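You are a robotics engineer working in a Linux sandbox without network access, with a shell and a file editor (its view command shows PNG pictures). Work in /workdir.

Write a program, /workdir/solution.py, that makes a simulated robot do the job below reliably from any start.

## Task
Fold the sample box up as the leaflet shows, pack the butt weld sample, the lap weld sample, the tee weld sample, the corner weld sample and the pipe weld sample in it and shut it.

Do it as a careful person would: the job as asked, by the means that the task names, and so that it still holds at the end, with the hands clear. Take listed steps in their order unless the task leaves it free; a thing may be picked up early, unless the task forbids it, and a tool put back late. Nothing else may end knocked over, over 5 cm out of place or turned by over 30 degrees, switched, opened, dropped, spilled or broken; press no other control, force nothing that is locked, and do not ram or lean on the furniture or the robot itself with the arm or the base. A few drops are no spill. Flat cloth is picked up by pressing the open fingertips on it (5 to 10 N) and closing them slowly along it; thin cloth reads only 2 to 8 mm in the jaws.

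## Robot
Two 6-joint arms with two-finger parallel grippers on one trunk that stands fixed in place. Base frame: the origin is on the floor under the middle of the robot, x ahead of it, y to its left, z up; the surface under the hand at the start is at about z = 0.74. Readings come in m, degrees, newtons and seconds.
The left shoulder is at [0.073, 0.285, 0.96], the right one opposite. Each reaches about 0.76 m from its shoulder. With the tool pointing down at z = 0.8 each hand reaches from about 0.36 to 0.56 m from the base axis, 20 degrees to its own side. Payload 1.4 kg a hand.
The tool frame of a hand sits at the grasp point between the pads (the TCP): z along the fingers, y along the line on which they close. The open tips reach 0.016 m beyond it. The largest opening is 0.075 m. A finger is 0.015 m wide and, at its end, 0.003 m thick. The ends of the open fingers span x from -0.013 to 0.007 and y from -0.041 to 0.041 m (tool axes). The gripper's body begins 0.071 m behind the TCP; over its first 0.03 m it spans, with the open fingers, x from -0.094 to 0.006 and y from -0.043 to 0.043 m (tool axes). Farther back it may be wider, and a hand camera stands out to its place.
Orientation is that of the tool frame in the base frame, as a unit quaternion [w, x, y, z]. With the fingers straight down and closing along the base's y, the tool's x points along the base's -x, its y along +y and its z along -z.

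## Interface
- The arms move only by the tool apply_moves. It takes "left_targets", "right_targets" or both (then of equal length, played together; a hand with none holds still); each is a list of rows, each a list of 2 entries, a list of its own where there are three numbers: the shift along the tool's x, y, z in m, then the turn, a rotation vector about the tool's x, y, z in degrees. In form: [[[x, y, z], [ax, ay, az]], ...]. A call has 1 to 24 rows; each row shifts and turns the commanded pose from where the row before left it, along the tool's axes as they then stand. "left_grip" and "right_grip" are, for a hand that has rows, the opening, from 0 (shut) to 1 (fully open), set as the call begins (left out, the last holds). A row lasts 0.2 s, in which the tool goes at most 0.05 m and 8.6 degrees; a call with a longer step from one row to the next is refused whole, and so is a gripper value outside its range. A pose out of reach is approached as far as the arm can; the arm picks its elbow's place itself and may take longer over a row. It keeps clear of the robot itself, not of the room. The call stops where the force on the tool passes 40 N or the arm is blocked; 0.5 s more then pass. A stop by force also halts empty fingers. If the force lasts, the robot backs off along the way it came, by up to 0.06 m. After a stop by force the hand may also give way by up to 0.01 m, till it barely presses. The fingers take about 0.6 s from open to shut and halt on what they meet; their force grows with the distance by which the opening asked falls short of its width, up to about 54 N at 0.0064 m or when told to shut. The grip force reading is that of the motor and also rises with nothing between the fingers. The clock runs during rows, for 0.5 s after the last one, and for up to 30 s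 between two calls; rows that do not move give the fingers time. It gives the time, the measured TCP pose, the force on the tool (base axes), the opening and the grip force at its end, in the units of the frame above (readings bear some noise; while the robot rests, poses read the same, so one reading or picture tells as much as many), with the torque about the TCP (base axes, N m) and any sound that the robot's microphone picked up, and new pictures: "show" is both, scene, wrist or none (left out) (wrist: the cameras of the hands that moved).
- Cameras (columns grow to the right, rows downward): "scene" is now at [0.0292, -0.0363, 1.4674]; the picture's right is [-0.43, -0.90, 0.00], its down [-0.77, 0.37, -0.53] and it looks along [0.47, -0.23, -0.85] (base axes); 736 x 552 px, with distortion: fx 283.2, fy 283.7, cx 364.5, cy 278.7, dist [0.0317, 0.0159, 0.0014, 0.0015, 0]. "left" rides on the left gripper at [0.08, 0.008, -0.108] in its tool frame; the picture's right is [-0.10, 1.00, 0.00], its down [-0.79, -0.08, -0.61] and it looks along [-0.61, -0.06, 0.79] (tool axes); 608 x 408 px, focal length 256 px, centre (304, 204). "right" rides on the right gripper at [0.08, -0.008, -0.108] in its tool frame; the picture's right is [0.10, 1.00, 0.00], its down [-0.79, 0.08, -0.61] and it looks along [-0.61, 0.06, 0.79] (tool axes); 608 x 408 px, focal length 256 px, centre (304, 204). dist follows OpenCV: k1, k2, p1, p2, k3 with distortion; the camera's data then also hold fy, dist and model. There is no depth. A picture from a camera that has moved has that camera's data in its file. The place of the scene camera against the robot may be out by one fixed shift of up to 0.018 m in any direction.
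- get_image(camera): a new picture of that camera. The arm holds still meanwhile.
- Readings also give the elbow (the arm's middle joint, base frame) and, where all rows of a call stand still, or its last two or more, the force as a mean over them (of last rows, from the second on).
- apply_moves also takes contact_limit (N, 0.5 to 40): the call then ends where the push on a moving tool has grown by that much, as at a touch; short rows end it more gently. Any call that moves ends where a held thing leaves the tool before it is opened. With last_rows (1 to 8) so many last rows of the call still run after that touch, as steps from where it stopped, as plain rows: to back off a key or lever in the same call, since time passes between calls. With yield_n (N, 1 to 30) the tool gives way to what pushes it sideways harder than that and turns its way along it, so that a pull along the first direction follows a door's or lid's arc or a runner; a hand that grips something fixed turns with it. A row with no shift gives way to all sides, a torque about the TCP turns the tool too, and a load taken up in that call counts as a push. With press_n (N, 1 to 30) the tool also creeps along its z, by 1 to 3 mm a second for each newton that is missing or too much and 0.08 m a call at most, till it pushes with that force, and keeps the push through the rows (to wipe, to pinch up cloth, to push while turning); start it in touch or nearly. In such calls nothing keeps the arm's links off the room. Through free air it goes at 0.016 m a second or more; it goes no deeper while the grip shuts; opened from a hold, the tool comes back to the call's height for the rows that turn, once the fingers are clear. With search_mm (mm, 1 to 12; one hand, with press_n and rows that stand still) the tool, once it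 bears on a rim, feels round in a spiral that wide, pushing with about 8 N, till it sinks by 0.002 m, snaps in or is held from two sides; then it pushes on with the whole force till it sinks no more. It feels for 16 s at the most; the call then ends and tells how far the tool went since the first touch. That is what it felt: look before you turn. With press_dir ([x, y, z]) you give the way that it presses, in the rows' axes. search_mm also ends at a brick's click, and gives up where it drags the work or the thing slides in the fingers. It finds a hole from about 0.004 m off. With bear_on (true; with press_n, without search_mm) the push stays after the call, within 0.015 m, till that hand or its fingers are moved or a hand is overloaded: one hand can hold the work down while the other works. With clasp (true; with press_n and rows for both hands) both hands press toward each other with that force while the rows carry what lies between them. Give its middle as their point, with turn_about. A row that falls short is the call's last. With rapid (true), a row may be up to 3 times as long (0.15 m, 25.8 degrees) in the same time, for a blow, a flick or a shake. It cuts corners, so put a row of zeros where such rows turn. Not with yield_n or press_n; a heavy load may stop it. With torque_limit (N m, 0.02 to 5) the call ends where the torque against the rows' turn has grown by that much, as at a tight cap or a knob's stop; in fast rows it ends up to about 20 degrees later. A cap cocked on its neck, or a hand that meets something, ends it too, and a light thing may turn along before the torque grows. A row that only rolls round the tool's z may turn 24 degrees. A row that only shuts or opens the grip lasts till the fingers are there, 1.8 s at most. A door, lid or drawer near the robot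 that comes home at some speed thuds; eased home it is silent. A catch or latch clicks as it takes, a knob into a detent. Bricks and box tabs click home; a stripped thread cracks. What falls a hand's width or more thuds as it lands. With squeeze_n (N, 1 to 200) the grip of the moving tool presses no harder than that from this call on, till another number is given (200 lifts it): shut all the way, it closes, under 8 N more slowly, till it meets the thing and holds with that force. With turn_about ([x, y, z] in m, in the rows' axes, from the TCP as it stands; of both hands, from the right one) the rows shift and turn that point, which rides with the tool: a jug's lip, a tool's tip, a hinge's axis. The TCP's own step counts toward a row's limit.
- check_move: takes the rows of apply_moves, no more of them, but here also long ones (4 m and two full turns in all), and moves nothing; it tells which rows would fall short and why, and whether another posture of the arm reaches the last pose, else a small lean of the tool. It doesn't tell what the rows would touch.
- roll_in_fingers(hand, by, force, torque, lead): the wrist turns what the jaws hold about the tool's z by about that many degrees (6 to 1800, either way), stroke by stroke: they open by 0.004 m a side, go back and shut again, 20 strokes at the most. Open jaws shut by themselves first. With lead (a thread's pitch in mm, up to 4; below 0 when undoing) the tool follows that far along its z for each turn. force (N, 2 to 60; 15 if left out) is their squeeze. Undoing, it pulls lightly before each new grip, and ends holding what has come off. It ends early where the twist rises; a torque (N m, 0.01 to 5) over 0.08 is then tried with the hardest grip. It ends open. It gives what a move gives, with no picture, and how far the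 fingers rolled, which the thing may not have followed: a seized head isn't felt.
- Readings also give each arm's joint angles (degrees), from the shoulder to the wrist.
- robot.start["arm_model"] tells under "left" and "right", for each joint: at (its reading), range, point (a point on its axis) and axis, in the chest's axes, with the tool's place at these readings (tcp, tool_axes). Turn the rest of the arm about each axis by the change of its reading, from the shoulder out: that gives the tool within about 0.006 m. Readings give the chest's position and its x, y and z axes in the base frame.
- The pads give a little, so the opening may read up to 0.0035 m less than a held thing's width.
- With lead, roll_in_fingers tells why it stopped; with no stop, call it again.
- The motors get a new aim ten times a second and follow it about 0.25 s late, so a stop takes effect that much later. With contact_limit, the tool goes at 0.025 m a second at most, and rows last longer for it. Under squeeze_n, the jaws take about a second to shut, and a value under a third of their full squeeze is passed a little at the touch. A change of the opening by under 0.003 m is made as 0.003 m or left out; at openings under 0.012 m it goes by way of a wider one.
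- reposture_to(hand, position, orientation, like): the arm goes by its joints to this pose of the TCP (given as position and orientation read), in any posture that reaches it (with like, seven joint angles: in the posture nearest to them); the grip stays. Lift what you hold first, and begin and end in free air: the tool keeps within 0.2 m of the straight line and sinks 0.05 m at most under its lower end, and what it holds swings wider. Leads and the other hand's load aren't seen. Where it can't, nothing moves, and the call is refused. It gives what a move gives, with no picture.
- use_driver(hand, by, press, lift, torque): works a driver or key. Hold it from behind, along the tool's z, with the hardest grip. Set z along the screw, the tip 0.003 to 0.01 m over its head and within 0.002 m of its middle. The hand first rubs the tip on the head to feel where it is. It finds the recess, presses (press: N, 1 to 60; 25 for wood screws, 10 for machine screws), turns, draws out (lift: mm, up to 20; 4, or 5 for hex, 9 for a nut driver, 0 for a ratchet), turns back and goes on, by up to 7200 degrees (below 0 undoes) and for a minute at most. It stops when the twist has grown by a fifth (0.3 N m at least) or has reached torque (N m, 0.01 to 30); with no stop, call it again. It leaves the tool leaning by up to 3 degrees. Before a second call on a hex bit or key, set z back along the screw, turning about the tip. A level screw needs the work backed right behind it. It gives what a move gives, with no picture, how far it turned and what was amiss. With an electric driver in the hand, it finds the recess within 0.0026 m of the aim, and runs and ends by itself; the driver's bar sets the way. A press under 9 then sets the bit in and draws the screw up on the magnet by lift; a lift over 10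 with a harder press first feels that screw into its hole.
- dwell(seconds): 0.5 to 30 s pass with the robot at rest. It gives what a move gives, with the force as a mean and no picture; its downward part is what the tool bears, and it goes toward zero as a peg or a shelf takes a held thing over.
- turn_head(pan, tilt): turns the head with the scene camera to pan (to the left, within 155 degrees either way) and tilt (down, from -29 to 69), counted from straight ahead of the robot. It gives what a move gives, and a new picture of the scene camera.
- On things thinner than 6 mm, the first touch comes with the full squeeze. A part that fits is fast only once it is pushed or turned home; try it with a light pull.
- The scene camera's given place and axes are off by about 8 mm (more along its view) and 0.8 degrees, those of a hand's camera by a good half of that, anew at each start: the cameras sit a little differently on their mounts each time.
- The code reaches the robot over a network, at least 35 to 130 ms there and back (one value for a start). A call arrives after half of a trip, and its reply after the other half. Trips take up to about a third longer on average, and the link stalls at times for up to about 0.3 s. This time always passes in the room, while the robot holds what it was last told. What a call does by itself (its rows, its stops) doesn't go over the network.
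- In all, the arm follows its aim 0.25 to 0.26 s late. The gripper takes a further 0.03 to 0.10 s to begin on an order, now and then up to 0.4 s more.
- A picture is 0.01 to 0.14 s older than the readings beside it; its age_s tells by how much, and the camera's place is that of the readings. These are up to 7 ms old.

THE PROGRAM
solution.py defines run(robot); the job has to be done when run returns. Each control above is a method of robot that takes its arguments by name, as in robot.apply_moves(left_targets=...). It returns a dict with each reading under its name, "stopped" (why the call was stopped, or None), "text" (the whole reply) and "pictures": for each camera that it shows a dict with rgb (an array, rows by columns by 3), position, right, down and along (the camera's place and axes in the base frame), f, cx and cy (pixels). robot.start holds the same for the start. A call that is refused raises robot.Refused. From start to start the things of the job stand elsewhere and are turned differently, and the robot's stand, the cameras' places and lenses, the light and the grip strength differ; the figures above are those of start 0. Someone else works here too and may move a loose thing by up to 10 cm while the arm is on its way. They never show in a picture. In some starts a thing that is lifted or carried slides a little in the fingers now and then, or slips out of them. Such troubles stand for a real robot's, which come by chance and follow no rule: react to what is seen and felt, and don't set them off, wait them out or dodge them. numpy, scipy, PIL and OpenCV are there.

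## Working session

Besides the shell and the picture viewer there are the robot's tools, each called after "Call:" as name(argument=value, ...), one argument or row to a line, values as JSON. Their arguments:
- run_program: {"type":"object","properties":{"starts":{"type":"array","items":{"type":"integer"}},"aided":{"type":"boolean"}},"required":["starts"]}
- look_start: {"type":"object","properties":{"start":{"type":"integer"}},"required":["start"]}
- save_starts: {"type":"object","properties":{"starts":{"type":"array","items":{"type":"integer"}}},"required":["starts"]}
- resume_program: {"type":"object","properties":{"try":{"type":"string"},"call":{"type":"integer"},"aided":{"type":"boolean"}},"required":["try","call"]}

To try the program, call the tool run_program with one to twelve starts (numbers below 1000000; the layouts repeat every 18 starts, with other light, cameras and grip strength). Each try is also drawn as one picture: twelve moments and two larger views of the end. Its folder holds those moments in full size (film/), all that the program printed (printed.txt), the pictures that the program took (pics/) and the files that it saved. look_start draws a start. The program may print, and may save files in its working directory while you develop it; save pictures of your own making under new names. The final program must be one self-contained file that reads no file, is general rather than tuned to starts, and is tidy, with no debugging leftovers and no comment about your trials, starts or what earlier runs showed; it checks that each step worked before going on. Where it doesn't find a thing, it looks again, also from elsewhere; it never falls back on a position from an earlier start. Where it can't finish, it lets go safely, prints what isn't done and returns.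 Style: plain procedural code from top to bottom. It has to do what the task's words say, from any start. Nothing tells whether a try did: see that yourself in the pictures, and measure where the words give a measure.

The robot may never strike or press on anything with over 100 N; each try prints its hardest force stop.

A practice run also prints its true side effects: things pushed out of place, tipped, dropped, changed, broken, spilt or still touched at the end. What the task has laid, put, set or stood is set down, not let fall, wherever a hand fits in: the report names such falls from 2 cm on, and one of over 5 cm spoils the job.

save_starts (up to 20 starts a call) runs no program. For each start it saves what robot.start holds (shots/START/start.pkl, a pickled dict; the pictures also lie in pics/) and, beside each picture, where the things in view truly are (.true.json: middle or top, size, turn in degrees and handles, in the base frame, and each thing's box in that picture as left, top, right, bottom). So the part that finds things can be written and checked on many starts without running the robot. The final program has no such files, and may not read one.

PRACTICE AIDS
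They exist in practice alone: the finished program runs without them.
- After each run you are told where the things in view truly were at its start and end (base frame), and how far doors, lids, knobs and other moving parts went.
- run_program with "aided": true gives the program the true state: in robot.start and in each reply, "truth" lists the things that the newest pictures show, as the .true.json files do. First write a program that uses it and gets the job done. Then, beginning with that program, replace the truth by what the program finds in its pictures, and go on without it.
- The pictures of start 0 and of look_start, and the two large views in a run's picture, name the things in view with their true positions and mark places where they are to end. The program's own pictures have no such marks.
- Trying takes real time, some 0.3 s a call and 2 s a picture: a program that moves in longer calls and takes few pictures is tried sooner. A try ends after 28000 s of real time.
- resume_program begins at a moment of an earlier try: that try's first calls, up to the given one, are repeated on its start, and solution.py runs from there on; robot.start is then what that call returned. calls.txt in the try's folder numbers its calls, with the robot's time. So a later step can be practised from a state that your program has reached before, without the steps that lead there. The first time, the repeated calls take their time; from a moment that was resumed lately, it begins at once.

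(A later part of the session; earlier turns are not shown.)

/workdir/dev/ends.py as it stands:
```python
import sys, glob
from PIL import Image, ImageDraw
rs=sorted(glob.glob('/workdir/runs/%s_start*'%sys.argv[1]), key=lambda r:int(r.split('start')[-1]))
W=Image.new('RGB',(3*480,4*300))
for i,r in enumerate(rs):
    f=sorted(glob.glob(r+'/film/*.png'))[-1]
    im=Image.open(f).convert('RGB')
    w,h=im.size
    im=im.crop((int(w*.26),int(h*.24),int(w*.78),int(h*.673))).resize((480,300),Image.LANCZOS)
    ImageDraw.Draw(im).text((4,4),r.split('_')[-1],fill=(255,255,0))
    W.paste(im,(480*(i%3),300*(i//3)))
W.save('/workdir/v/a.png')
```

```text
truly, parts that move: sample box right back ear turns from 90 (shut) to 0 (open) degrees: -0 at the start, -10.3 to 149.4 on the way, 89.6 at the end; sample box right side turns from 90 (shut) to 0 (open) degrees: 0.1 at the start, 0.1 to 141.1 on the way, 89.7 at the end; sample box back wall turns from 90 (shut) to 0 (open) degrees: -0 at the start, -1.6 to 90.5 on the way, 87.7 at the end; sample box right lid wing turns from 90 (shut) to 0 (open) degrees: 0.1 at the start, 0.1 to 149.5 on the way, 88.1 at the end; sample box right front ear turns from 90 (shut) to 0 (open) degrees: 0.1 at the start, -10.1 to 144.8 on the way, 89.6 at the end; sample box lid flap turns from 90 (shut) to 0 (open) degrees: -0.1 at the start, -16.8 to 105.5 on the way, 83.9 at the end; sample box lid turns from 90 (shut) to 0 (open) degrees: -0.4 at the start, -1.1 to 94.5 on the way, 94.4 at the end; sample box front wall turns from 90 (shut) to 0 (open) degrees: 0 at the start, -0.1 to 90.5 on the way, 89.6 at the end
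draw the cloth off: stopped in row 9 (right hand): the held thing left the tool; the commanded pose is now the measured one
The box is folded, packed and shut.

start 87: the program ran to its end; ended at 931 s after 371 calls; force stops 0; side effects: none; picture: runs/072_start87/film.png
truly, at the start (base frame, m): sample box middle [0.307, 0.11, 0.741], turned -176.0 degrees; butt weld sample middle [0.314, -0.397, 0.748], turned -82.0 degrees; sample box inside top [0.307, 0.108, 0.743], turned -176.0 degrees; lap weld sample middle [0.495, -0.371, 0.758], turned 118.0 degrees; tee weld sample middle [0.6, -0.189, 0.752], turned 176.0 degrees; corner weld sample middle [0.478, -0.177, 0.752], turned 84.0 degrees; pipe weld sample middle [0.363, -0.231, 0.752], turned 157.0 degrees; sample box back wall middle [0.314, 0.01, 0.741], turned to -0.0 degrees (shut 90.0, open 0.0); sample box lid flap middle [0.327, -0.176, 0.741], turned to 0.0 degrees (shut 90.0, open 0.0); sample box right back ear middle [0.197, 0.002, 0.741], turned to 0.0 degrees (shut 90.0, open 0.0); sample box right side middle [0.189, 0.102, 0.741], turned to -0.0 degrees (shut 90.0, open 0.0); sample box lid middle [0.321, -0.086, 0.741], turned to 0.0 degrees (shut 90.0, open 0.0); sample box right lid wing middle [0.214, -0.096, 0.741], turned to 0.0 degrees (shut 90.0, open 0.0); sample box left back ear middle [0.432, 0.019, 0.741], turned to 0.0 degrees (shut 90.0, open 0.0); sample box left side middle [0.425, 0.118, 0.741], turned to -0.0 degrees (shut 90.0, open 0.0); sample box left lid wing middle [0.428, -0.081, 0.741], turned to 0.0 degrees (shut 90.0, open 0.0)
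truly, at the end (base frame, m): sample box middle [0.346, 0.133, 0.741], turned 178.0 degrees; sample box inside top [0.346, 0.132, 0.743], turned 178.0 degrees; tee weld sample middle [0.392, 0.096, 0.755], turned -92.0 degrees; sample box wall top middle [0.348, 0.204, 0.795], turned to 80.4 degrees (shut 90.0, open 0.0); sample box front wall middle [0.348, 0.207, 0.768], turned to 89.5 degrees (shut 90.0, open 0.0); sample box inner wall middle [0.348, 0.2, 0.77], turned to 98.8 degrees (shut 90.0, open 0.0); sample box lid flap middle [0.348, 0.196, 0.766], turned to 84.8 degrees (shut 90.0, open 0.0); stop pin middle [0.45, 0.484, 0.774], turned -90.0 degrees; sample box right side middle [0.254, 0.136, 0.768], turned to 89.8 degrees (shut 90.0, open 0.0); sample box right lid wing middle [0.258, 0.131, 0.771], turned to 88.1 degrees (shut 90.0, open 0.0); sample box lid middle [0.346, 0.126, 0.791], turned to 95.0 degrees (shut 90.0, open 0.0); clamp nut middle [0.52, 0.482, 0.762], turned -90.0 degrees; locking pin middle [0.488, 0.175, 0.769], turned 0.0 degrees; sample box left lid wing middle [0.433, 0.126, 0.771], turned to 88.1 degrees (shut 90.0, open 0.0); sample box left side middle [0.437, 0.131, 0.768], turned to 89.8 degrees (shut 90.0, open 0.0); heel pin middle [0.51, 0.54, 0.765], turned -90.0 degrees
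truly, parts that move: sample box back wall turns from 90 (shut) to 0 (open) degrees: -0 at the start, -1.5 to 90.5 on the way, 87.8 at the end; sample box lid flap turns from 90 (shut) to 0 (open) degrees: 0 at the start, -21.4 to 103.6 on the way, 84.8 at the end; sample box right back ear turns from 90 (shut) to 0 (open) degrees: 0 at the start, -11.4 to 149.6 on the way, 89.6 at the end; sample box right side turns from 90 (shut) to 0 (open) degrees: -0 at the start, -0 to 140.2 on the way, 89.8 at the end; sample box lid turns from 90 (shut) to 0 (open) degrees: 0 at the start, -2 to 95 on the way, 95 at the end; sample box right lid wing turns from 90 (shut) to 0 (open) degrees: 0 at the start, 0 to 149.1 on the way, 88.1 at the end; sample box left back ear turns from 90 (shut) to 0 (open) degrees: 0 at the start, -21.8 to 150.4 on the way, 89.6 at the end; sample box left side turns from 90 (shut) to 0 (open) degrees: -0 at the start, -0 to 145.7 on the way, 89.8 at the end
The box is folded, packed and shut.

start 88: the program ran to its end; ended at 955 s after 390 calls; force stops 1, the hardest at 40 N; side effects: none; picture: runs/072_start88/film.png
truly, at the start (base frame, m): sample box middle [0.29, 0.104, 0.742], turned -178.0 degrees; butt weld sample middle [0.501, -0.141, 0.748], turned 129.0 degrees; sample box inside top [0.29, 0.102, 0.743], turned -178.0 degrees; lap weld sample middle [0.273, -0.221, 0.75], turned 156.0 degrees; tee weld sample middle [0.563, -0.362, 0.762], turned -113.0 degrees; corner weld sample middle [0.386, -0.313, 0.758], turned -40.0 degrees; pipe weld sample middle [0.348, -0.184, 0.755], turned 122.0 degrees; sample box back wall middle [0.293, 0.003, 0.742], turned to -0.0 degrees (shut 90.0, open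 0.0); sample box right back ear middle [0.175, 0.001, 0.742], turned to 0.0 degrees (shut 90.0, open 0.0); sample box lid middle [0.296, -0.092, 0.741], turned to 0.0 degrees (shut 90.0, open 0.0); sample box right side middle [0.172, 0.101, 0.742], turned to 0.0 degrees (shut 90.0, open 0.0); sample box left back ear middle [0.411, 0.007, 0.742], turned to 0.0 degrees (shut 90.0, open 0.0); sample box right lid wing middle [0.189, -0.099, 0.742], turned to 0.0 degrees (shut 90.0, open 0.0); sample box left side middle [0.408, 0.107, 0.742], turned to -0.0 degrees (shut 90.0, open 0.0); sample box front wall middle [0.287, 0.205, 0.742], turned to 0.0 degrees (shut 90.0, open 0.0); sample box left lid wing middle [0.403, -0.092, 0.742], turned to 0.0 degrees (shut 90.0, open 0.0)
truly, at the end (base frame, m): sample box middle [0.344, 0.123, 0.741], turned 178.0 degrees; butt weld sample middle [0.288, 0.148, 0.751], turned 178.0 degrees; sample box inside top [0.343, 0.121, 0.743], turned 178.0 degrees; sample box wall top middle [0.346, 0.194, 0.795], turned to 82.4 degrees (shut 90.0, open 0.0); sample box front wall middle [0.346, 0.197, 0.768], turned to 89.5 degrees (shut 90.0, open 0.0); sample box inner wall middle [0.346, 0.19, 0.769], turned to 96.8 degrees (shut 90.0, open 0.0); sample box lid flap middle [0.346, 0.186, 0.766], turned to 84.8 degrees (shut 90.0, open 0.0); sample box right side middle [0.252, 0.126, 0.768], turned to 89.8 degrees (shut 90.0, open 0.0); sample box lid middle [0.343, 0.116, 0.791], turned to 95.0 degrees (shut 90.0, open 0.0); sample box right lid wing middle [0.256, 0.121, 0.771], turned to 88.1 degrees (shut 90.0, open 0.0); locking pin middle [0.488, 0.225, 0.769], turned 0.0 degrees; sample box left side middle [0.435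, 0.12, 0.768], turned to 89.8 degrees (shut 90.0, open 0.0); sample box left lid wing middle [0.431, 0.115, 0.771], turned to 88.1 degrees (shut 90.0, open 0.0); clamp nut middle [0.52, 0.532, 0.762], turned -90.0 degrees; sample box right back ear middle [0.279, 0.054, 0.768], turned to 89.5 degrees (shut 90.0, open 0.0); sample box back wall middle [0.341, 0.048, 0.768], turned to 87.8 degrees (shut 90.0, open 0.0)
truly, parts that move: sample box back wall turns from 90 (shut) to 0 (open) degrees: -0 at the start, -1.5 to 90.5 on the way, 87.8 at the end; sample box right back ear turns from 90 (shut) to 0 (open) degrees: 0 at the start, -9.7 to 149.5 on the way, 89.5 at the end; sample box lid turns from 90 (shut) to 0 (open) degrees: 0 at the start, -1.3 to 95 on the way, 95 at the end; sample box right side turns from 90 (shut) to 0 (open) degrees: 0 at the start, 0 to 140.8 on the way, 89.8 at the end; sample box left back ear turns from 90 (shut) to 0 (open) degrees: 0 at the start, -20.4 to 149.5 on the way, 89.5 at the end; sample box right lid wing turns from 90 (shut) to 0 (open) degrees: 0 at the start, 0 to 148.9 on the way, 88.1 at the end; sample box left side turns from 90 (shut) to 0 (open) degrees: -0 at the start, -0 to 145.2 on the way, 89.8 at the end; sample box front wall turns from 90 (shut) to 0 (open) degrees: 0 at the start, 0 to 90.6 on the way, 89.5 at the end
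The box is folded, packed and shut.

start 89: the program ran to its end; ended at 958 s after 385 calls; force stops 0; side effects: none; picture: runs/072_start89/film.png
truly, at the start (base frame, m): sample box middle [0.338, 0.202, 0.741], turned 167.0 degrees; butt weld sample middle [0.454, -0.405, 0.756], turned 49.0 degrees; sample box inside top [0.338, 0.201, 0.743], turned 167.0 degrees; lap weld sample middle [0.462, -0.203, 0.756], turned -128.0 degrees; tee weld sample middle [0.732, -0.305, 0.752], turned -158.0 degrees; corner weld sample middle [0.332, -0.208, 0.752], turned 18.0 degrees; pipe weld sample middle [0.633, -0.204, 0.752], turned 93.0 degrees; sample box lid middle [0.295, 0.011, 0.741], turned to 0.0 degrees (shut 90.0, open 0.0); sample box right lid wing middle [0.19, 0.031, 0.741], turned to 0.0 degrees (shut 90.0, open 0.0); sample box lid flap middle [0.275, -0.078, 0.741], turned to 0.0 degrees (shut 90.0, open 0.0); sample box back wall middle [0.316, 0.104, 0.741], turned to -0.0 degrees (shut 90.0, open 0.0); sample box left lid wing middle [0.399, -0.016, 0.741], turned to 0.0 degrees (shut 90.0, open 0.0); sample box right back ear middle [0.201, 0.13, 0.741], turned to 0.0 degrees (shut 90.0, open 0.0); sample box left back ear middle [0.431, 0.079, 0.741], turned to 0.0 degrees (shut 90.0, open 0.0); sample box right side middle [0.223, 0.228, 0.741], turned to -0.0 degrees (shut 90.0, open 0.0); sample box left side middle [0.453, 0.176, 0.741], turned to -0.0 degrees (shut 90.0, open 0.0)
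truly, at the end (base frame, m): sample box middle [0.341, 0.127, 0.741], turned 177.0 degrees; sample box inside top [0.341, 0.125, 0.743], turned 177.0 degrees; tee weld sample middle [0.292, 0.092, 0.755], turned -93.0 degrees; pipe weld sample middle [0.39, 0.141, 0.755], turned 169.0 degrees; sample box wall top middle [0.345, 0.197, 0.795], turned to 81.3 degrees (shut 90.0, open 0.0); sample box front wall middle [0.346, 0.201, 0.768], turned to 89.6 degrees (shut 90.0, open 0.0); sample box inner wall middle [0.345, 0.194, 0.769], turned to 99.0 degrees (shut 90.0, open 0.0); sample box lid flap middle [0.345, 0.19, 0.766], turned to 83.4 degrees (shut 90.0, open 0.0); sample box right side middle [0.25, 0.132, 0.768], turned to 89.8 degrees (shut 90.0, open 0.0); sample box right lid wing middle [0.254, 0.127, 0.771], turned to 88.1 degrees (shut 90.0, open 0.0); sample box lid middle [0.341, 0.12, 0.791], turned to 95.0 degrees (shut 90.0, open 0.0); locking pin middle [0.488, 0.225, 0.769], turned 0.0 degrees; sample box left lid wing middle [0.429, 0.117, 0.771], turned to 88.1 degrees (shut 90.0, open 0.0); sample box left side middle [0.433, 0.121, 0.768], turned to 89.8 degrees (shut 90.0, open 0.0); sample box right back ear middle [0.275, 0.059, 0.768], turned to 89.5 degrees (shut 90.0, open 0.0); clamp nut middle [0.52, 0.532, 0.762], turned -90.0 degrees
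truly, parts that move: sample box lid turns from 90 (shut) to 0 (open) degrees: 0 at the start, -2.1 to 95 on the way, 95 at the end; sample box right lid wing turns from 90 (shut) to 0 (open) degrees: 0 at the start, 0 to 149 on the way, 88.1 at the end; sample box lid flap turns from 90 (shut) to 0 (open) degrees: 0 at the start, -18.4 to 104.9 on the way, 83.4 at the end; sample box back wall turns from 90 (shut) to 0 (open) degrees: -0 at the start, -1.5 to 90.5 on the way, 87.8 at the end; sample box left lid wing turns from 90 (shut) to 0 (open) degrees: 0 at the start, 0 to 149.8 on the way, 88.1 at the end; sample box right back ear turns from 90 (shut) to 0 (open) degrees: 0 at the start, -10.4 to 149.5 on the way, 89.5 at the end; sample box left back ear turns from 90 (shut) to 0 (open) degrees: 0 at the start, -17.6 to 150.3 on the way, 89.5 at the end; sample box right side turns from 90 (shut) to 0 (open) degrees: -0 at the start, -0 to 141.1 on the way, 89.8 at the end
The box is folded, packed and shut.

start 90: the program ran to its end; ended at 1027 s after 412 calls; force stops 0; side effects: none; picture: runs/072_start90/film.png
truly, at the start (base frame, m): sample box middle [0.34, -0.038, 0.741], turned 155.0 degrees; butt weld sample middle [0.723, -0.483, 0.748], turned -42.0 degrees; sample box inside top [0.34, -0.04, 0.743], turned 155.0 degrees; lap weld sample middle [0.331, -0.569, 0.748], turned -30.0 degrees; tee weld sample middle [0.303, -0.447, 0.752], turned -143.0 degrees; corner weld sample middle [0.613, -0.419, 0.752], turned 144.0 degrees; pipe weld sample middle [0.527, -0.523, 0.762], turned -166.0 degrees; sample box right side middle [0.234, 0.012, 0.741], turned to -0.0 degrees (shut 90.0, open 0.0); sample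 box right back ear middle [0.191, -0.078, 0.741], turned to 0.0 degrees (shut 90.0, open 0.0); sample box back wall middle [0.297, -0.129, 0.741], turned to -0.0 degrees (shut 90.0, open 0.0); sample box right front ear middle [0.276, 0.103, 0.741], turned to -0.0 degrees (shut 90.0, open 0.0); sample box front wall middle [0.383, 0.053, 0.741], turned to -0.0 degrees (shut 90.0, open 0.0); sample box wall top middle [0.396, 0.08, 0.741], turned to -0.0 degrees (shut 90.0, open 0.0); sample box lid flap middle [0.218, -0.298, 0.741], turned to 0.0 degrees (shut 90.0, open 0.0); sample box right lid wing middle [0.158, -0.173, 0.741], turned to 0.0 degrees (shut 90.0, open 0.0); sample box left side middle [0.447, -0.089, 0.741], turned to -0.0 degrees (shut 90.0, open 0.0)
truly, at the end (base frame, m): sample box middle [0.342, 0.123, 0.741], turned 179.0 degrees; sample box inside top [0.342, 0.121, 0.743], turned 179.0 degrees; sample box wall top middle [0.344, 0.194, 0.795], turned to 80.1 degrees (shut 90.0, open 0.0); sample box front wall middle [0.344, 0.197, 0.768], turned to 89.6 degrees (shut 90.0, open 0.0); sample box inner wall middle [0.343, 0.19, 0.77], turned to 99.1 degrees (shut 90.0, open 0.0); sample box lid flap middle [0.343, 0.186, 0.766], turned to 84.8 degrees (shut 90.0, open 0.0); stop pin middle [0.5, 0.34, 0.774], turned -90.0 degrees; stop pin middle [0.5, 0.396, 0.774], turned -90.0 degrees; stop pin middle [0.5, 0.284, 0.774], turned -90.0 degrees; sample box right side middle [0.25, 0.125, 0.768], turned to 89.8 degrees (shut 90.0, open 0.0); sample box lid middle [0.342, 0.116, 0.791], turned to 95.0 degrees (shut 90.0, open 0.0); sample box right lid wing middle [0.254, 0.12, 0.771], turned to 88.1 degrees (shut 90.0, open 0.0);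 heel pin middle [0.56, 0.34, 0.765], turned -90.0 degrees; sample box left side middle [0.434, 0.121, 0.768], turned to 89.8 degrees (shut 90.0, open 0.0); sample box left lid wing middle [0.43, 0.116, 0.771], turned to 88.1 degrees (shut 90.0, open 0.0); sample box right back ear middle [0.278, 0.053, 0.768], turned to 89.5 degrees (shut 90.0, open 0.0)
truly, parts that move: sample box right side turns from 90 (shut) to 0 (open) degrees: -0 at the start, -0 to 138.4 on the way, 89.8 at the end; sample box right back ear turns from 90 (shut) to 0 (open) degrees: 0 at the start, -7.8 to 149.5 on the way, 89.5 at the end; sample box back wall turns from 90 (shut) to 0 (open) degrees: -0 at the start, -1.8 to 90.5 on the way, 87.8 at the end; sample box right front ear turns from 90 (shut) to 0 (open) degrees: -0 at the start, -7.8 to 145.1 on the way, 89.9 at the end; sample box front wall turns from 90 (shut) to 0 (open) degrees: -0 at the start, -0 to 90.5 on the way, 89.6 at the end; sample box wall top turns from 90 (shut) to 0 (open) degrees: -0 at the start, -0.1 to 97.2 on the way, 80.1 at the end; sample box lid flap turns from 90 (shut) to 0 (open) degrees: 0 at the start, -16.5 to 105.2 on the way, 84.8 at the end; sample box right lid wing turns from 90 (shut) to 0 (open) degrees: 0 at the start, 0 to 148.8 on the way, 88.1 at the end
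fold the near wing: the fingers missed the card
fold the near wing: the fingers missed the card
The box is folded, packed and shut.

start 91: the program ran to its end; ended at 968 s after 377 calls; force stops 0; side effects: none; picture: runs/072_start91/film.png
truly, at the start (base frame, m): sample box middle [0.29, 0.193, 0.741], turned 170.0 degrees; butt weld sample middle [0.601, -0.318, 0.754], turned -21.0 degrees; sample box inside top [0.29, 0.191, 0.743], turned 170.0 degrees; lap weld sample middle [0.341, -0.248, 0.748], turned 13.0 degrees; tee weld sample middle [0.567, -0.23, 0.762], turned 55.0 degrees; corner weld sample middle [0.27, -0.306, 0.752], turned 3.0 degrees; pipe weld sample middle [0.478, -0.154, 0.752], turned 86.0 degrees; sample box back wall middle [0.273, 0.094, 0.741], turned to -0.0 degrees (shut 90.0, open 0.0); sample box left back ear middle [0.389, 0.074, 0.741], turned to 0.0 degrees (shut 90.0, open 0.0); sample box lid middle [0.256, 0.0, 0.741], turned to -0.0 degrees (shut 90.0, open 0.0); sample box left side middle [0.407, 0.172, 0.741], turned to -0.0 degrees (shut 90.0, open 0.0); sample box left lid wing middle [0.361, -0.022, 0.741], turned to 0.0 degrees (shut 90.0, open 0.0); sample box lid flap middle [0.24, -0.09, 0.741], turned to 0.0 degrees (shut 90.0, open 0.0); locking pin middle [0.488, 0.225, 0.769], turned 0.0 degrees; sample box right side middle [0.174, 0.214, 0.741], turned to -0.0 degrees (shut 90.0, open 0.0); sample box front wall middle [0.308, 0.292, 0.741], turned to -0.0 degrees (shut 90.0, open 0.0)
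truly, at the end (base frame, m): sample box middle [0.346, 0.126, 0.741], turned 178.0 degrees; butt weld sample middle [0.298, 0.088, 0.751], turned 89.0 degrees; sample box inside top [0.346, 0.124, 0.743], turned 178.0 degrees; tee weld sample middle [0.291, 0.153, 0.755], turned 85.0 degrees; pipe weld sample middle [0.397, 0.146, 0.755], turned 154.0 degrees; sample box wall top middle [0.349, 0.197, 0.795], turned to 84.5 degrees (shut 90.0, open 0.0); sample box front wall middle [0.349, 0.2, 0.768], turned to 89.5 degrees (shut 90.0, open 0.0); sample box inner wall middle [0.349, 0.193, 0.769], turned to 95.9 degrees (shut 90.0, open 0.0); sample box lid flap middle [0.349, 0.189, 0.766], turned to 83.4 degrees (shut 90.0, open 0.0); sample box right side middle [0.255, 0.129, 0.768], turned to 89.8 degrees (shut 90.0, open 0.0); sample box lid middle [0.346, 0.119, 0.791], turned to 95.0 degrees (shut 90.0, open 0.0); sample box right lid wing middle [0.259, 0.124, 0.771], turned to 88.1 degrees (shut 90.0, open 0.0); locking pin middle [0.488, 0.225, 0.769], turned 0.0 degrees; sample box left lid wing middle [0.434, 0.117, 0.771], turned to 88.1 degrees (shut 90.0, open 0.0); sample box left side middle [0.438, 0.122, 0.768], turned to 89.8 degrees (shut 90.0, open 0.0); clamp nut middle [0.52, 0.532, 0.762], turned -90.0 degrees
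truly, parts that move: sample box back wall turns from 90 (shut) to 0 (open) degrees: -0 at the start, -1.5 to 90.5 on the way, 87.7 at the end; sample box left back ear turns from 90 (shut) to 0 (open) degrees: 0 at the start, -20.3 to 149 on the way, 89.5 at the end; sample box lid turns from 90 (shut) to 0 (open) degrees: -0 at the start, -1 to 95 on the way, 95 at the end; sample box left side turns from 90 (shut) to 0 (open) degrees: -0 at the start, -0 to 145.2 on the way, 89.8 at the end; sample box left lid wing turns from 90 (shut) to 0 (open) degrees: 0 at the start, 0 to 149.8 on the way, 88.1 at the end; sample box lid flap turns from 90 (shut) to 0 (open) degrees: 0 at the start, -18 to 104.6 on the way, 83.4 at the end; sample box right side turns from 90 (shut) to 0 (open) degrees: -0 at the start, -0 to 140.6 on the way, 89.8 at the end; sample box front wall turns from 90 (shut) to 0 (open) degrees: -0 at the start, -0 to 90.6 on the way, 89.5 at the end
The box is folded, packed and shut.

start 92: the program ran to its end; ended at 948 s after 370 calls; force stops 3, the hardest at 40 N; side effects: none; picture: runs/072_start92/film.png
truly, at the start (base frame, m): sample box middle [0.318, 0.052, 0.741], turned 169.0 degrees; butt weld sample middle [0.434, -0.423, 0.754], turned 55.0 degrees; sample box inside top [0.318, 0.05, 0.743], turned 169.0 degrees; lap weld sample middle [0.659, -0.429, 0.753], turned 142.0 degrees; tee weld sample middle [0.752, -0.475, 0.752], turned 72.0 degrees; corner weld sample middle [0.44, -0.549, 0.759], turned -133.0 degrees; pipe weld sample middle [0.389, -0.354, 0.752], turned -157.0 degrees; sample box back wall middle [0.3, -0.047, 0.741], turned to -0.0 degrees (shut 90.0, open 0.0); sample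 box right back ear middle [0.184, -0.024, 0.741], turned to 0.0 degrees (shut 90.0, open 0.0); sample box lid middle [0.282, -0.141, 0.741], turned to -0.0 degrees (shut 90.0, open 0.0); sample box right lid wing middle [0.176, -0.124, 0.741], turned to 0.0 degrees (shut 90.0, open 0.0); sample box right side middle [0.202, 0.074, 0.741], turned to -0.0 degrees (shut 90.0, open 0.0); sample box left back ear middle [0.416, -0.069, 0.741], turned to 0.0 degrees (shut 90.0, open 0.0); sample box left lid wing middle [0.386, -0.164, 0.741], turned to 0.0 degrees (shut 90.0, open 0.0); sample box lid flap middle [0.265, -0.23, 0.741], turned to 0.0 degrees (shut 90.0, open 0.0); sample box left side middle [0.434, 0.03, 0.741], turned to -0.0 degrees (shut 90.0, open 0.0)
truly, at the end (base frame, m): sample box middle [0.338, 0.121, 0.741], turned -179.0 degrees; sample box inside top [0.338, 0.12, 0.743], turned -179.0 degrees; tee weld sample middle [0.335, 0.151, 0.755], turned 177.0 degrees; sample box wall top middle [0.337, 0.192, 0.795], turned to 82.9 degrees (shut 90.0, open 0.0); sample box front wall middle [0.337, 0.196, 0.768], turned to 89.5 degrees (shut 90.0, open 0.0); sample box inner wall middle [0.337, 0.188, 0.769], turned to 96.2 degrees (shut 90.0, open 0.0); sample box lid flap middle [0.337, 0.184, 0.766], turned to 84.8 degrees (shut 90.0, open 0.0); stop pin middle [0.5, 0.384, 0.774], turned -90.0 degrees; stop pin middle [0.5, 0.44, 0.774], turned -90.0 degrees; sample box lid middle [0.338, 0.114, 0.791], turned to 95.0 degrees (shut 90.0, open 0.0); sample box right side middle [0.246, 0.12, 0.768], turned to 89.8 degrees (shut 90.0, open 0.0); sample box right lid wing middle [0.25, 0.115, 0.771], turned to 88.1 degrees (shut 90.0, open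 0.0); stop pin middle [0.5, 0.496, 0.774], turned -90.0 degrees; sample box left side middle [0.43, 0.123, 0.768], turned to 89.8 degrees (shut 90.0, open 0.0); sample box left lid wing middle [0.426, 0.118, 0.771], turned to 88.1 degrees (shut 90.0, open 0.0); heel pin middle [0.56, 0.44, 0.765], turned -90.0 degrees
truly, parts that move: sample box back wall turns from 90 (shut) to 0 (open) degrees: -0 at the start, -1.5 to 90.5 on the way, 87.7 at the end; sample box right back ear turns from 90 (shut) to 0 (open) degrees: 0 at the start, -12.8 to 149.9 on the way, 89.5 at the end; sample box lid turns from 90 (shut) to 0 (open) degrees: -0 at the start, -2.9 to 95 on the way, 95 at the end; sample box right lid wing turns from 90 (shut) to 0 (open) degrees: 0 at the start, 0 to 149.2 on the way, 88.1 at the end; sample box right side turns from 90 (shut) to 0 (open) degrees: -0 at the start, -0 to 140.8 on the way, 89.8 at the end; sample box left back ear turns from 90 (shut) to 0 (open) degrees: 0 at the start, -21.3 to 150.5 on the way, 89.5 at the end; sample box left lid wing turns from 90 (shut) to 0 (open) degrees: 0 at the start, 0 to 149.8 on the way, 88.1 at the end; sample box lid flap turns from 90 (shut) to 0 (open) degrees: 0 at the start, -23.2 to 104.9 on the way, 84.8 at the end
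The box is folded, packed and shut.

start 93: the program ran to its end; ended at 925 s after 372 calls; force stops 1, the hardest at 40 N; side effects: none; picture: runs/072_start93/film.png
truly, at the start (base frame, m): sample box middle [0.342, 0.131, 0.742], turned 178.0 degrees; butt weld sample middle [0.518, -0.151, 0.748], turned 117.0 degrees; sample box inside top [0.342, 0.129, 0.743], turned 178.0 degrees; lap weld sample middle [0.397, -0.377, 0.756], turned 46.0 degrees; tee weld sample middle [0.637, -0.296, 0.752], turned 101.0 degrees; corner weld sample middle [0.599, -0.375, 0.759], turned -27.0 degrees; pipe weld sample middle [0.439, -0.118, 0.755], turned -7.0 degrees; sample box right back ear middle [0.221, 0.035, 0.742], turned to 0.0 degrees (shut 90.0, open 0.0); sample box back wall middle [0.338, 0.03, 0.742], turned to 0.0 degrees (shut 90.0, open 0.0); sample box right side middle [0.224, 0.135, 0.742], turned to -0.0 degrees (shut 90.0, open 0.0); sample box lid flap middle [0.332, -0.156, 0.742], turned to 0.0 degrees (shut 90.0, open 0.0); sample box right lid wing middle [0.228, -0.065, 0.741], turned to 0.0 degrees (shut 90.0, open 0.0); sample box lid middle [0.335, -0.066, 0.741], turned to -0.0 degrees (shut 90.0, open 0.0); sample box left back ear middle [0.456, 0.027, 0.742], turned to 0.0 degrees (shut 90.0, open 0.0); sample box right front ear middle [0.227, 0.235, 0.742], turned to -0.0 degrees (shut 90.0, open 0.0); sample box front wall middle [0.345, 0.231, 0.741], turned to 0.0 degrees (shut 90.0, open 0.0)
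truly, at the end (base frame, m): sample box middle [0.35, 0.131, 0.741], turned 178.0 degrees; butt weld sample middle [0.295, 0.154, 0.751], turned 179.0 degrees; sample box inside top [0.35, 0.129, 0.743], turned 178.0 degrees; tee weld sample middle [0.349, 0.148, 0.755], turned 177.0 degrees; sample box wall top middle [0.352, 0.202, 0.795], turned to 81.7 degrees (shut 90.0, open 0.0); sample box front wall middle [0.352, 0.205, 0.768], turned to 89.6 degrees (shut 90.0, open 0.0); sample box inner wall middle [0.352, 0.198, 0.769], turned to 98.7 degrees (shut 90.0, open 0.0); sample box lid flap middle [0.352, 0.194, 0.766], turned to 83.4 degrees (shut 90.0, open 0.0); sample box right side middle [0.259, 0.133, 0.768], turned to 89.8 degrees (shut 90.0, open 0.0); sample box lid middle [0.35, 0.124, 0.791], turned to 95.0 degrees (shut 90.0, open 0.0); sample box right lid wing middle [0.262, 0.128, 0.771], turned to 88.1 degrees (shut 90.0, open 0.0); locking pin middle [0.488, 0.225, 0.769], turned 0.0 degrees; sample box left side middle [0.442, 0.128, 0.768], turned to 89.8 degrees (shut 90.0, open 0.0); sample box left lid wing middle [0.438, 0.123, 0.771], turned to 88.1 degrees (shut 90.0, open 0.0); clamp nut middle [0.52, 0.532, 0.762], turned -90.0 degrees; sample box right back ear middle [0.286, 0.062, 0.768], turned to 89.5 degrees (shut 90.0, open 0.0)
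truly, parts that move: sample box right back ear turns from 90 (shut) to 0 (open) degrees: 0 at the start, -12.9 to 150 on the way, 89.5 at the end; sample box back wall turns from 90 (shut) to 0 (open) degrees: 0 at the start, -1.5 to 90.5 on the way, 87.8 at the end; sample box right side turns from 90 (shut) to 0 (open) degrees: -0 at the start, -0 to 140.9 on the way, 89.8 at the end; sample box lid flap turns from 90 (shut) to 0 (open) degrees: 0 at the start, -20.1 to 105.6 on the way, 83.4 at the end; sample box right lid wing turns from 90 (shut) to 0 (open) degrees: 0 at the start, 0 to 148.1 on the way, 88.1 at the end; sample box lid turns from 90 (shut) to 0 (open) degrees: -0 at the start, -1.3 to 95 on the way, 95 at the end; sample box left back ear turns from 90 (shut) to 0 (open) degrees: 0 at the start, -21.5 to 148.1 on the way, 89.5 at the end; sample box right front ear turns from 90 (shut) to 0 (open) degrees: -0 at the start, -12.9 to 144.9 on the way, 89.6 at the end
The box is folded, packed and shut.

start 94: the program ran to its end; ended at 984 s after 378 calls; force stops 0; side effects: none; picture: runs/072_start94/film.png
truly, at the start (base frame, m): sample box middle [0.278, 0.084, 0.741], turned 165.0 degrees; butt weld sample middle [0.446, -0.243, 0.748], turned -166.0 degrees; sample box inside top [0.277, 0.083, 0.743], turned 165.0 degrees; lap weld sample middle [0.616, -0.313, 0.748], turned 130.0 degrees; tee weld sample middle [0.288, -0.426, 0.752], turned 11.0 degrees; corner weld sample middle [0.341, -0.352, 0.752], turned 139.0 degrees; pipe weld sample middle [0.6, -0.49, 0.757], turned -57.0 degrees; sample box back wall middle [0.252, -0.013, 0.741], turned to -0.0 degrees (shut 90.0, open 0.0); sample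 box left back ear middle [0.366, -0.042, 0.741], turned to 0.0 degrees (shut 90.0, open 0.0); sample box lid middle [0.228, -0.105, 0.741], turned to -0.0 degrees (shut 90.0, open 0.0); sample box left side middle [0.392, 0.054, 0.741], turned to -0.0 degrees (shut 90.0, open 0.0); sample box left lid wing middle [0.331, -0.136, 0.741], turned to 0.0 degrees (shut 90.0, open 0.0); sample box right side middle [0.163, 0.114, 0.741], turned to -0.0 degrees (shut 90.0, open 0.0); sample box lid flap middle [0.205, -0.193, 0.741], turned to 0.0 degrees (shut 90.0, open 0.0); sample box front wall middle [0.303, 0.182, 0.741], turned to -0.0 degrees (shut 90.0, open 0.0); sample box left front ear middle [0.417, 0.151, 0.741], turned to -0.0 degrees (shut 90.0, open 0.0)
truly, at the end (base frame, m): sample box middle [0.352, 0.131, 0.741], turned 177.0 degrees; sample box inside top [0.352, 0.129, 0.743], turned 177.0 degrees; lap weld sample middle [0.304, 0.152, 0.751], turned 176.0 degrees; sample box wall top middle [0.355, 0.202, 0.795], turned to 81.5 degrees (shut 90.0, open 0.0); stop pin middle [0.45, 0.434, 0.774], turned -88.0 degrees; sample box front wall middle [0.355, 0.205, 0.768], turned to 89.6 degrees (shut 90.0, open 0.0); sample box inner wall middle [0.355, 0.199, 0.769], turned to 98.9 degrees (shut 90.0, open 0.0); sample box lid flap middle [0.355, 0.194, 0.767], turned to 83.9 degrees (shut 90.0, open 0.0); stop pin middle [0.45, 0.49, 0.774], turned -90.0 degrees; sample box right side middle [0.261, 0.135, 0.768], turned to 89.7 degrees (shut 90.0, open 0.0); sample box right lid wing middle [0.264, 0.13, 0.772], turned to 88.1 degrees (shut 90.0, open 0.0); sample box lid middle [0.352, 0.124, 0.792], turned to 94.4 degrees (shut 90.0, open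 0.0); clamp nut middle [0.52, 0.432, 0.762], turned -90.0 degrees; heel pin middle [0.51, 0.49, 0.765], turned -90.0 degrees; sample box left lid wing middle [0.439, 0.122, 0.772], turned to 88.1 degrees (shut 90.0, open 0.0); sample box left side middle [0.444, 0.127, 0.768], turned to 89.7 degrees (shut 90.0, open 0.0)
truly, parts that move: sample box back wall turns from 90 (shut) to 0 (open) degrees: -0 at the start, -1.5 to 90.5 on the way, 87.7 at the end; sample box left back ear turns from 90 (shut) to 0 (open) degrees: 0 at the start, -18.6 to 150.2 on the way, 89.6 at the end; sample box lid turns from 90 (shut) to 0 (open) degrees: -0 at the start, -1.2 to 94.5 on the way, 94.4 at the end; sample box left side turns from 90 (shut) to 0 (open) degrees: -0 at the start, -0 to 144.6 on the way, 89.7 at the end; sample box left lid wing turns from 90 (shut) to 0 (open) degrees: 0 at the start, 0 to 149.6 on the way, 88.1 at the end; sample box right side turns from 90 (shut) to 0 (open) degrees: -0 at the start, -0 to 140.4 on the way, 89.7 at the end; sample box lid flap turns from 90 (shut) to 0 (open) degrees: 0 at the start, -22.2 to 104.9 on the way, 83.9 at the end; sample box front wall turns from 90 (shut) to 0 (open) degrees: -0 at the start, -0 to 90.5 on the way, 89.6 at the end
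pack a sample: it is not where it was seen
The box is folded, packed and shut.

start 95: the program ran to its end; ended at 915 s after 369 calls; force stops 0; side effects: none; picture: runs/072_start95/film.png
truly, at the start (base frame, m): sample box middle [0.352, 0.164, 0.741], turned 179.0 degrees; butt weld sample middle [0.638, -0.233, 0.748], turned 99.0 degrees; sample box inside top [0.352, 0.162, 0.743], turned 179.0 degrees; lap weld sample middle [0.554, -0.157, 0.748], turned -141.0 degrees; tee weld sample middle [0.33, -0.225, 0.752], turned 53.0 degrees; corner weld sample middle [0.39, -0.376, 0.759], turned -164.0 degrees; pipe weld sample middle [0.68, -0.306, 0.752], turned 179.0 degrees; sample box right back ear middle [0.232, 0.066, 0.741], turned to 0.0 degrees (shut 90.0, open 0.0); sample box right lid wing middle [0.242, -0.034, 0.741], turned to 0.0 degrees (shut 90.0, open 0.0); sample box back wall middle [0.35, 0.063, 0.741], turned to -0.0 degrees (shut 90.0, open 0.0); sample box lid middle [0.349, -0.032, 0.741], turned to 0.0 degrees (shut 90.0, open 0.0); sample box right side middle [0.234, 0.166, 0.741], turned to -0.0 degrees (shut 90.0, open 0.0); sample box lid flap middle [0.348, -0.123, 0.741], turned to 0.0 degrees (shut 90.0, open 0.0); sample box left back ear middle [0.468, 0.062, 0.741], turned to 0.0 degrees (shut 90.0, open 0.0); sample box left lid wing middle [0.456, -0.037, 0.741], turned to 0.0 degrees (shut 90.0, open 0.0); sample box right front ear middle [0.235, 0.266, 0.741], turned to -0.0 degrees (shut 90.0, open 0.0)
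truly, at the end (base frame, m): sample box middle [0.337, 0.13, 0.741], turned 178.0 degrees; butt weld sample middle [0.283, 0.147, 0.751], turned 178.0 degrees; sample box inside top [0.337, 0.128, 0.743], turned 178.0 degrees; lap weld sample middle [0.38, 0.083, 0.751], turned -1.0 degrees; pipe weld sample middle [0.336, 0.118, 0.755], turned -93.0 degrees; sample box wall top middle [0.34, 0.201, 0.795], turned to 82.1 degrees (shut 90.0, open 0.0); sample box front wall middle [0.34, 0.204, 0.768], turned to 89.5 degrees (shut 90.0, open 0.0); sample box inner wall middle [0.34, 0.197, 0.769], turned to 97.1 degrees (shut 90.0, open 0.0); sample box lid flap middle [0.339, 0.192, 0.766], turned to 84.8 degrees (shut 90.0, open 0.0); sample box right side middle [0.245, 0.133, 0.768], turned to 89.7 degrees (shut 90.0, open 0.0); sample box right lid wing middle [0.249, 0.128, 0.771], turned to 88.1 degrees (shut 90.0, open 0.0); sample box lid middle [0.337, 0.122, 0.791], turned to 95.0 degrees (shut 90.0, open 0.0); locking pin middle [0.488, 0.225, 0.769], turned 0.0 degrees; sample box left lid wing middle [0.424, 0.121, 0.771], turned to 88.1 degrees (shut 90.0, open 0.0); sample box left side middle [0.429, 0.126, 0.768], turned to 89.8 degrees (shut 90.0, open 0.0); sample box right back ear middle [0.272, 0.061, 0.768], turned to 89.5 degrees (shut 90.0, open 0.0)
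truly, parts that move: sample box right back ear turns from 90 (shut) to 0 (open) degrees: 0 at the start, -9.9 to 149.8 on the way, 89.5 at the end; sample box right lid wing turns from 90 (shut) to 0 (open) degrees: 0 at the start, 0 to 148.7 on the way, 88.1 at the end; sample box back wall turns from 90 (shut) to 0 (open) degrees: -0 at the start, -1.5 to 90.5 on the way, 87.8 at the end; sample box lid turns from 90 (shut) to 0 (open) degrees: 0 at the start, -1.3 to 95 on the way, 95 at the end; sample box right side turns from 90 (shut) to 0 (open) degrees: -0 at the start, -0 to 140.9 on the way, 89.7 at the end; sample box lid flap turns from 90 (shut) to 0 (open) degrees: 0 at the start, -20.2 to 112.3 on the way, 84.8 at the end; sample box left back ear turns from 90 (shut) to 0 (open) degrees: 0 at the start, -20.8 to 149.7 on the way, 89.5 at the end; sample box left lid wing turns from 90 (shut) to 0 (open) degrees: 0 at the start, 0 to 149.5 on the way, 88.1 at the end
The box is folded, packed and shut.
```

```bash
cd /workdir; python3 dev/ends.py 072; cp v/a.png v/ends.png; cat src/j_pack.py
```

```text
# ---- Clearing the table around the blank, and packing ----

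def blank_room():
    """How far each cell is from all places that the flat blank takes or passes."""
    start = place_of(S["frame"])
    way = [start + share * (FLAT_PLACE - start) for share in np.linspace(0, 1, 7)]
    return room_from_blank(way + [NEAR_PLACE, WORK_PLACE, (0.335, 0.125, 0), (0.362, 0.135, 0)])


def find_samples():
    """Note the loose samples, looking in more directions where some are missing."""
    found, count = [], len(SAMPLES) - len(S["packed"])
    for heading in (0, -22, 25, 55):
        for sample in sweep_for_samples(heading) if len(found) < count and (heading >= 0 or S["table_edge"] < -0.52) else []:
            if is_loose(sample) and all(apart(sample["foot"], other["foot"]) > 0.035 for other in found):
                found.append(sample)
    S["samples"] = sorted(found, key=lambda sample: -sample["quality"])[:count]


def is_loose(sample):
    """Whether this may be a sample that is yet to be packed, and not a part of the other things on the table."""
    u, v, _ = S["frame"][1].T @ (sample["foot"] - S["frame"][0])
    packed = angle("front wall") > 60 and abs(u) < 0.095 and abs(v) < 0.08
    return not packed and (sample["foot"][1] < S["sample_side"] or S["bare"][cell_of(sample["foot"])] > 0.015)


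def clear_the_way():
    """Set aside every sample that lies on the blank or where it is to go."""
    map_ground(scene_camera())
    S["bare"], S["sample_side"] = distance_to(~S["wood"]), S["frame"][0][1] - 0.17
    find_samples()
    room = blank_room()
    for _ in range(12):
        in_way = [sample for sample in S["samples"] if room[cell_of(sample["foot"])] < 0.04]
        if not in_way:
            return park("right")
        try:
            sample = min(in_way, key=lambda sample: sample["foot"][1])
            pick(sample)
            set_aside(sample, room)
        except MISHAPS as mishap:
            print(f"set a sample aside: {mishap}")
            put_back()
            find_samples()
    raise RuntimeError("could not clear the blank")


def cloth_in_view(cam):
    """The cells of the orange cloth, how far each is from the blank, and how far inside the cloth."""
    orange = cv2.morphologyEx(from_above(cam, (cam["tint"] > 0.9).astype(np.uint8), TABLE + 0.005), cv2.MORPH_OPEN, np.ones((3, 3)))
    _, labels, stats, _ = cv2.connectedComponentsWithStats(orange)
    cloth = (stats[labels, -1] > 500) & (orange > 0)
    return CORNER + CELL * np.argwhere(cloth), room_from_blank([place_of(S["frame"])])[cloth], distance_to(~cloth)[cloth]


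def free_from_cloth():
    """Where the cloth's corner lies on or under the blank, hold the blank down and draw the corner off it,
    or it would be dragged along."""
    for _ in range(3):
        cells, gap, depth = cloth_in_view(scene_camera())
        if (gap < 0.007).sum() < 12:
            return
        corner = cells[gap < 0.007].mean(0)
        cost = apart(cells.T, corner) + 5 * np.maximum(0.024 - gap, 0) + 3 * np.maximum(0.012 - depth, 0)
        spot = np.r_[cells[cost.argmin()], TABLE]
        way, heading, hold = 0.05 * np.r_[unit(cells.mean(0) - corner), 0], bearing(spot), on_table([0, 0.02, 0])
        try:
            go(left=[raised("left"), pressing("left", hold, 0.14), pressing("left", hold, 0.015)],
               right=travel(leaning(spot + 0.04 * UP, heading, 28)), grips={"left": 0, "right": 0.45}, squeeze_n=30, rest=0)
            go(left=pressing("left", hold, -0.002), right=leaning(spot + 0.002 * UP, heading, 28), step=0.004)
            go(left=pressing("left", hold, 0, 12))
            shut("right", leaning(spot + 0.002 * UP, heading, 28), 30)
            go(right=[leaning(spot + 0.5 * way + 0.02 * UP, heading, 34), leaning(spot + way + 0.025 * UP, heading, 40)], step=0.008)
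            go(right=S["aim"]["right"], grips={"right": 0.45}, rest=3)
            go(left=pressing("left", hold, 0.05), right=leaning(spot + 0.5 * way + 0.08 * UP, heading, 40), step=0.015, rest=0)
            park(*HANDS)
            overlook("left")
            park("left")
        except MISHAPS as mishap:
            print(f"draw the cloth off: {mishap}")
            let_go()


def put_back():
    """Take a sample that is still held back to where it lay, or else lower it till it rests; then let go."""
    try:
        if holding():
            set_down(S["hold"]["foot"], S["hold"]["heading"], S["hold"]["tilt"], None if angle("back wall") else 0.79)
    except MISHAPS:
        with suppress(*MISHAPS):
            if holding():
                go(right=(np.r_[true_pose("right")[0][:2], TABLE + 0.014], true_pose("right")[1]), step=0.01, contact_limit=12)
    S["hold"] = None
    let_go()


def free_slot(half):
    """The place (u, v) in the box that has the most room for a sample of these half sizes, the corners first."""
    def crowding(slot):
        return sum(max(0, (half + other + [0.01, 0.004] - abs(slot - place)).min()) for place, other in S["packed"] + S["strays"])
    edge, front, back = 0.066 - half[0], 0.024, -0.032
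    return min(np.array([(edge, front), (-edge, front), (edge, back), (-edge, back), (0, -0.004), (0, front), (0, back)]), key=crowding)


def over_box():
    return at([0, -0.05, 0.135], [0.12, sd(22), -cd(22)], [0, -1, 0])


def check_contents():
    """Look into the box: forget each place that turns out empty, and note steel that lies at none of them."""
    go(right=travel(over_box(), 0.86), show="wrist", rest=3)
    if not see_box("right", *(span(name, 50, 100) for name in BACK_EARS)):
        overlook("right", BACK_WALL)
        go(right=over_box(), show="wrist", rest=3)
    cam = hand_camera("right", S["last"])
    floor = np.mgrid[-0.08:0.081:0.003, -0.06:0.052:0.003].reshape(2, -1).T
    pixels = project(cam, [on_table([u, v, 0.012]) for u, v in floor])
    steel = floor[map_coordinates(prepare(cam)["tint"], pixels.T[::-1], order=0, mode="nearest") < 0.22]
    S["packed"] = [(place, half) for place, half in S["packed"] if (abs(steel - place) < half + 0.005).all(1).sum() > 15]
    for place, half in S["packed"]:
        steel = steel[(abs(steel - place) > half + 0.014).any(1)]
    S["strays"] = [(np.median(steel, axis=0), np.array([0.026, 0.026]))] if len(steel) > 50 else []


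def put_in_box(sample):
    """Carry the held sample over the lid and set it down in the box."""
    hold = S["hold"]
    go(right=travel(over_box()), step=0.03, show="wrist", rest=3)
    check_hold()
    look("right")
    half = np.array([0.025, 0.018] if hold["width"] > 0.042 else [0.018 if hold["width"] < 0.02 else hold["width"] / 2, 0.025])
    slot = free_slot(half)
    foot, heading = on_table([*slot, CARD]), place_of(S["frame"])[2] + 90
    tilts = np.arange(np.clip(hold["tilt"] - 12, 18, 28), 34, 2)
    tilt = next((t for t in tilts if margin("right", *leaning(tip_on(foot, heading, t) + 0.07 * UP, heading, t)) > 6), tilts[-1])
    set_down(foot, heading, tilt, TABLE + 0.075)
    S["packed"].append((slot, half))
    S["samples"] = [other for other in S["samples"] if other is not sample]
    check_contents()


def take_stock():
    """Find the box and the samples anew, in it and around it."""
    S["samples"] = []
    find_box("right", BACK_WALL)
    set_box_ready()
    check_contents()
    find_samples()
    if len(S["packed"]) + len(S["samples"]) < len(SAMPLES):
        S["packed"], S["strays"] = S["packed"] + S["strays"], []


def pack_samples():
    """Put the samples into the box, the handiest first."""
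    for _ in range(20):
        try:
            if not S["samples"] and len(S["packed"]) < len(SAMPLES):
                take_stock()
            if not S["samples"]:
                break
            sample = min(S["samples"], key=lambda sample: plan_grip(sample)[-1])
            pick(sample)
            put_in_box(sample)
        except MISHAPS as mishap:
            print(f"pack a sample: {mishap}")
            put_back()
            S["samples"] = []
    if len(S["packed"]) < len(SAMPLES):
        raise RuntimeError("could not pack all samples")
    park("right")
```

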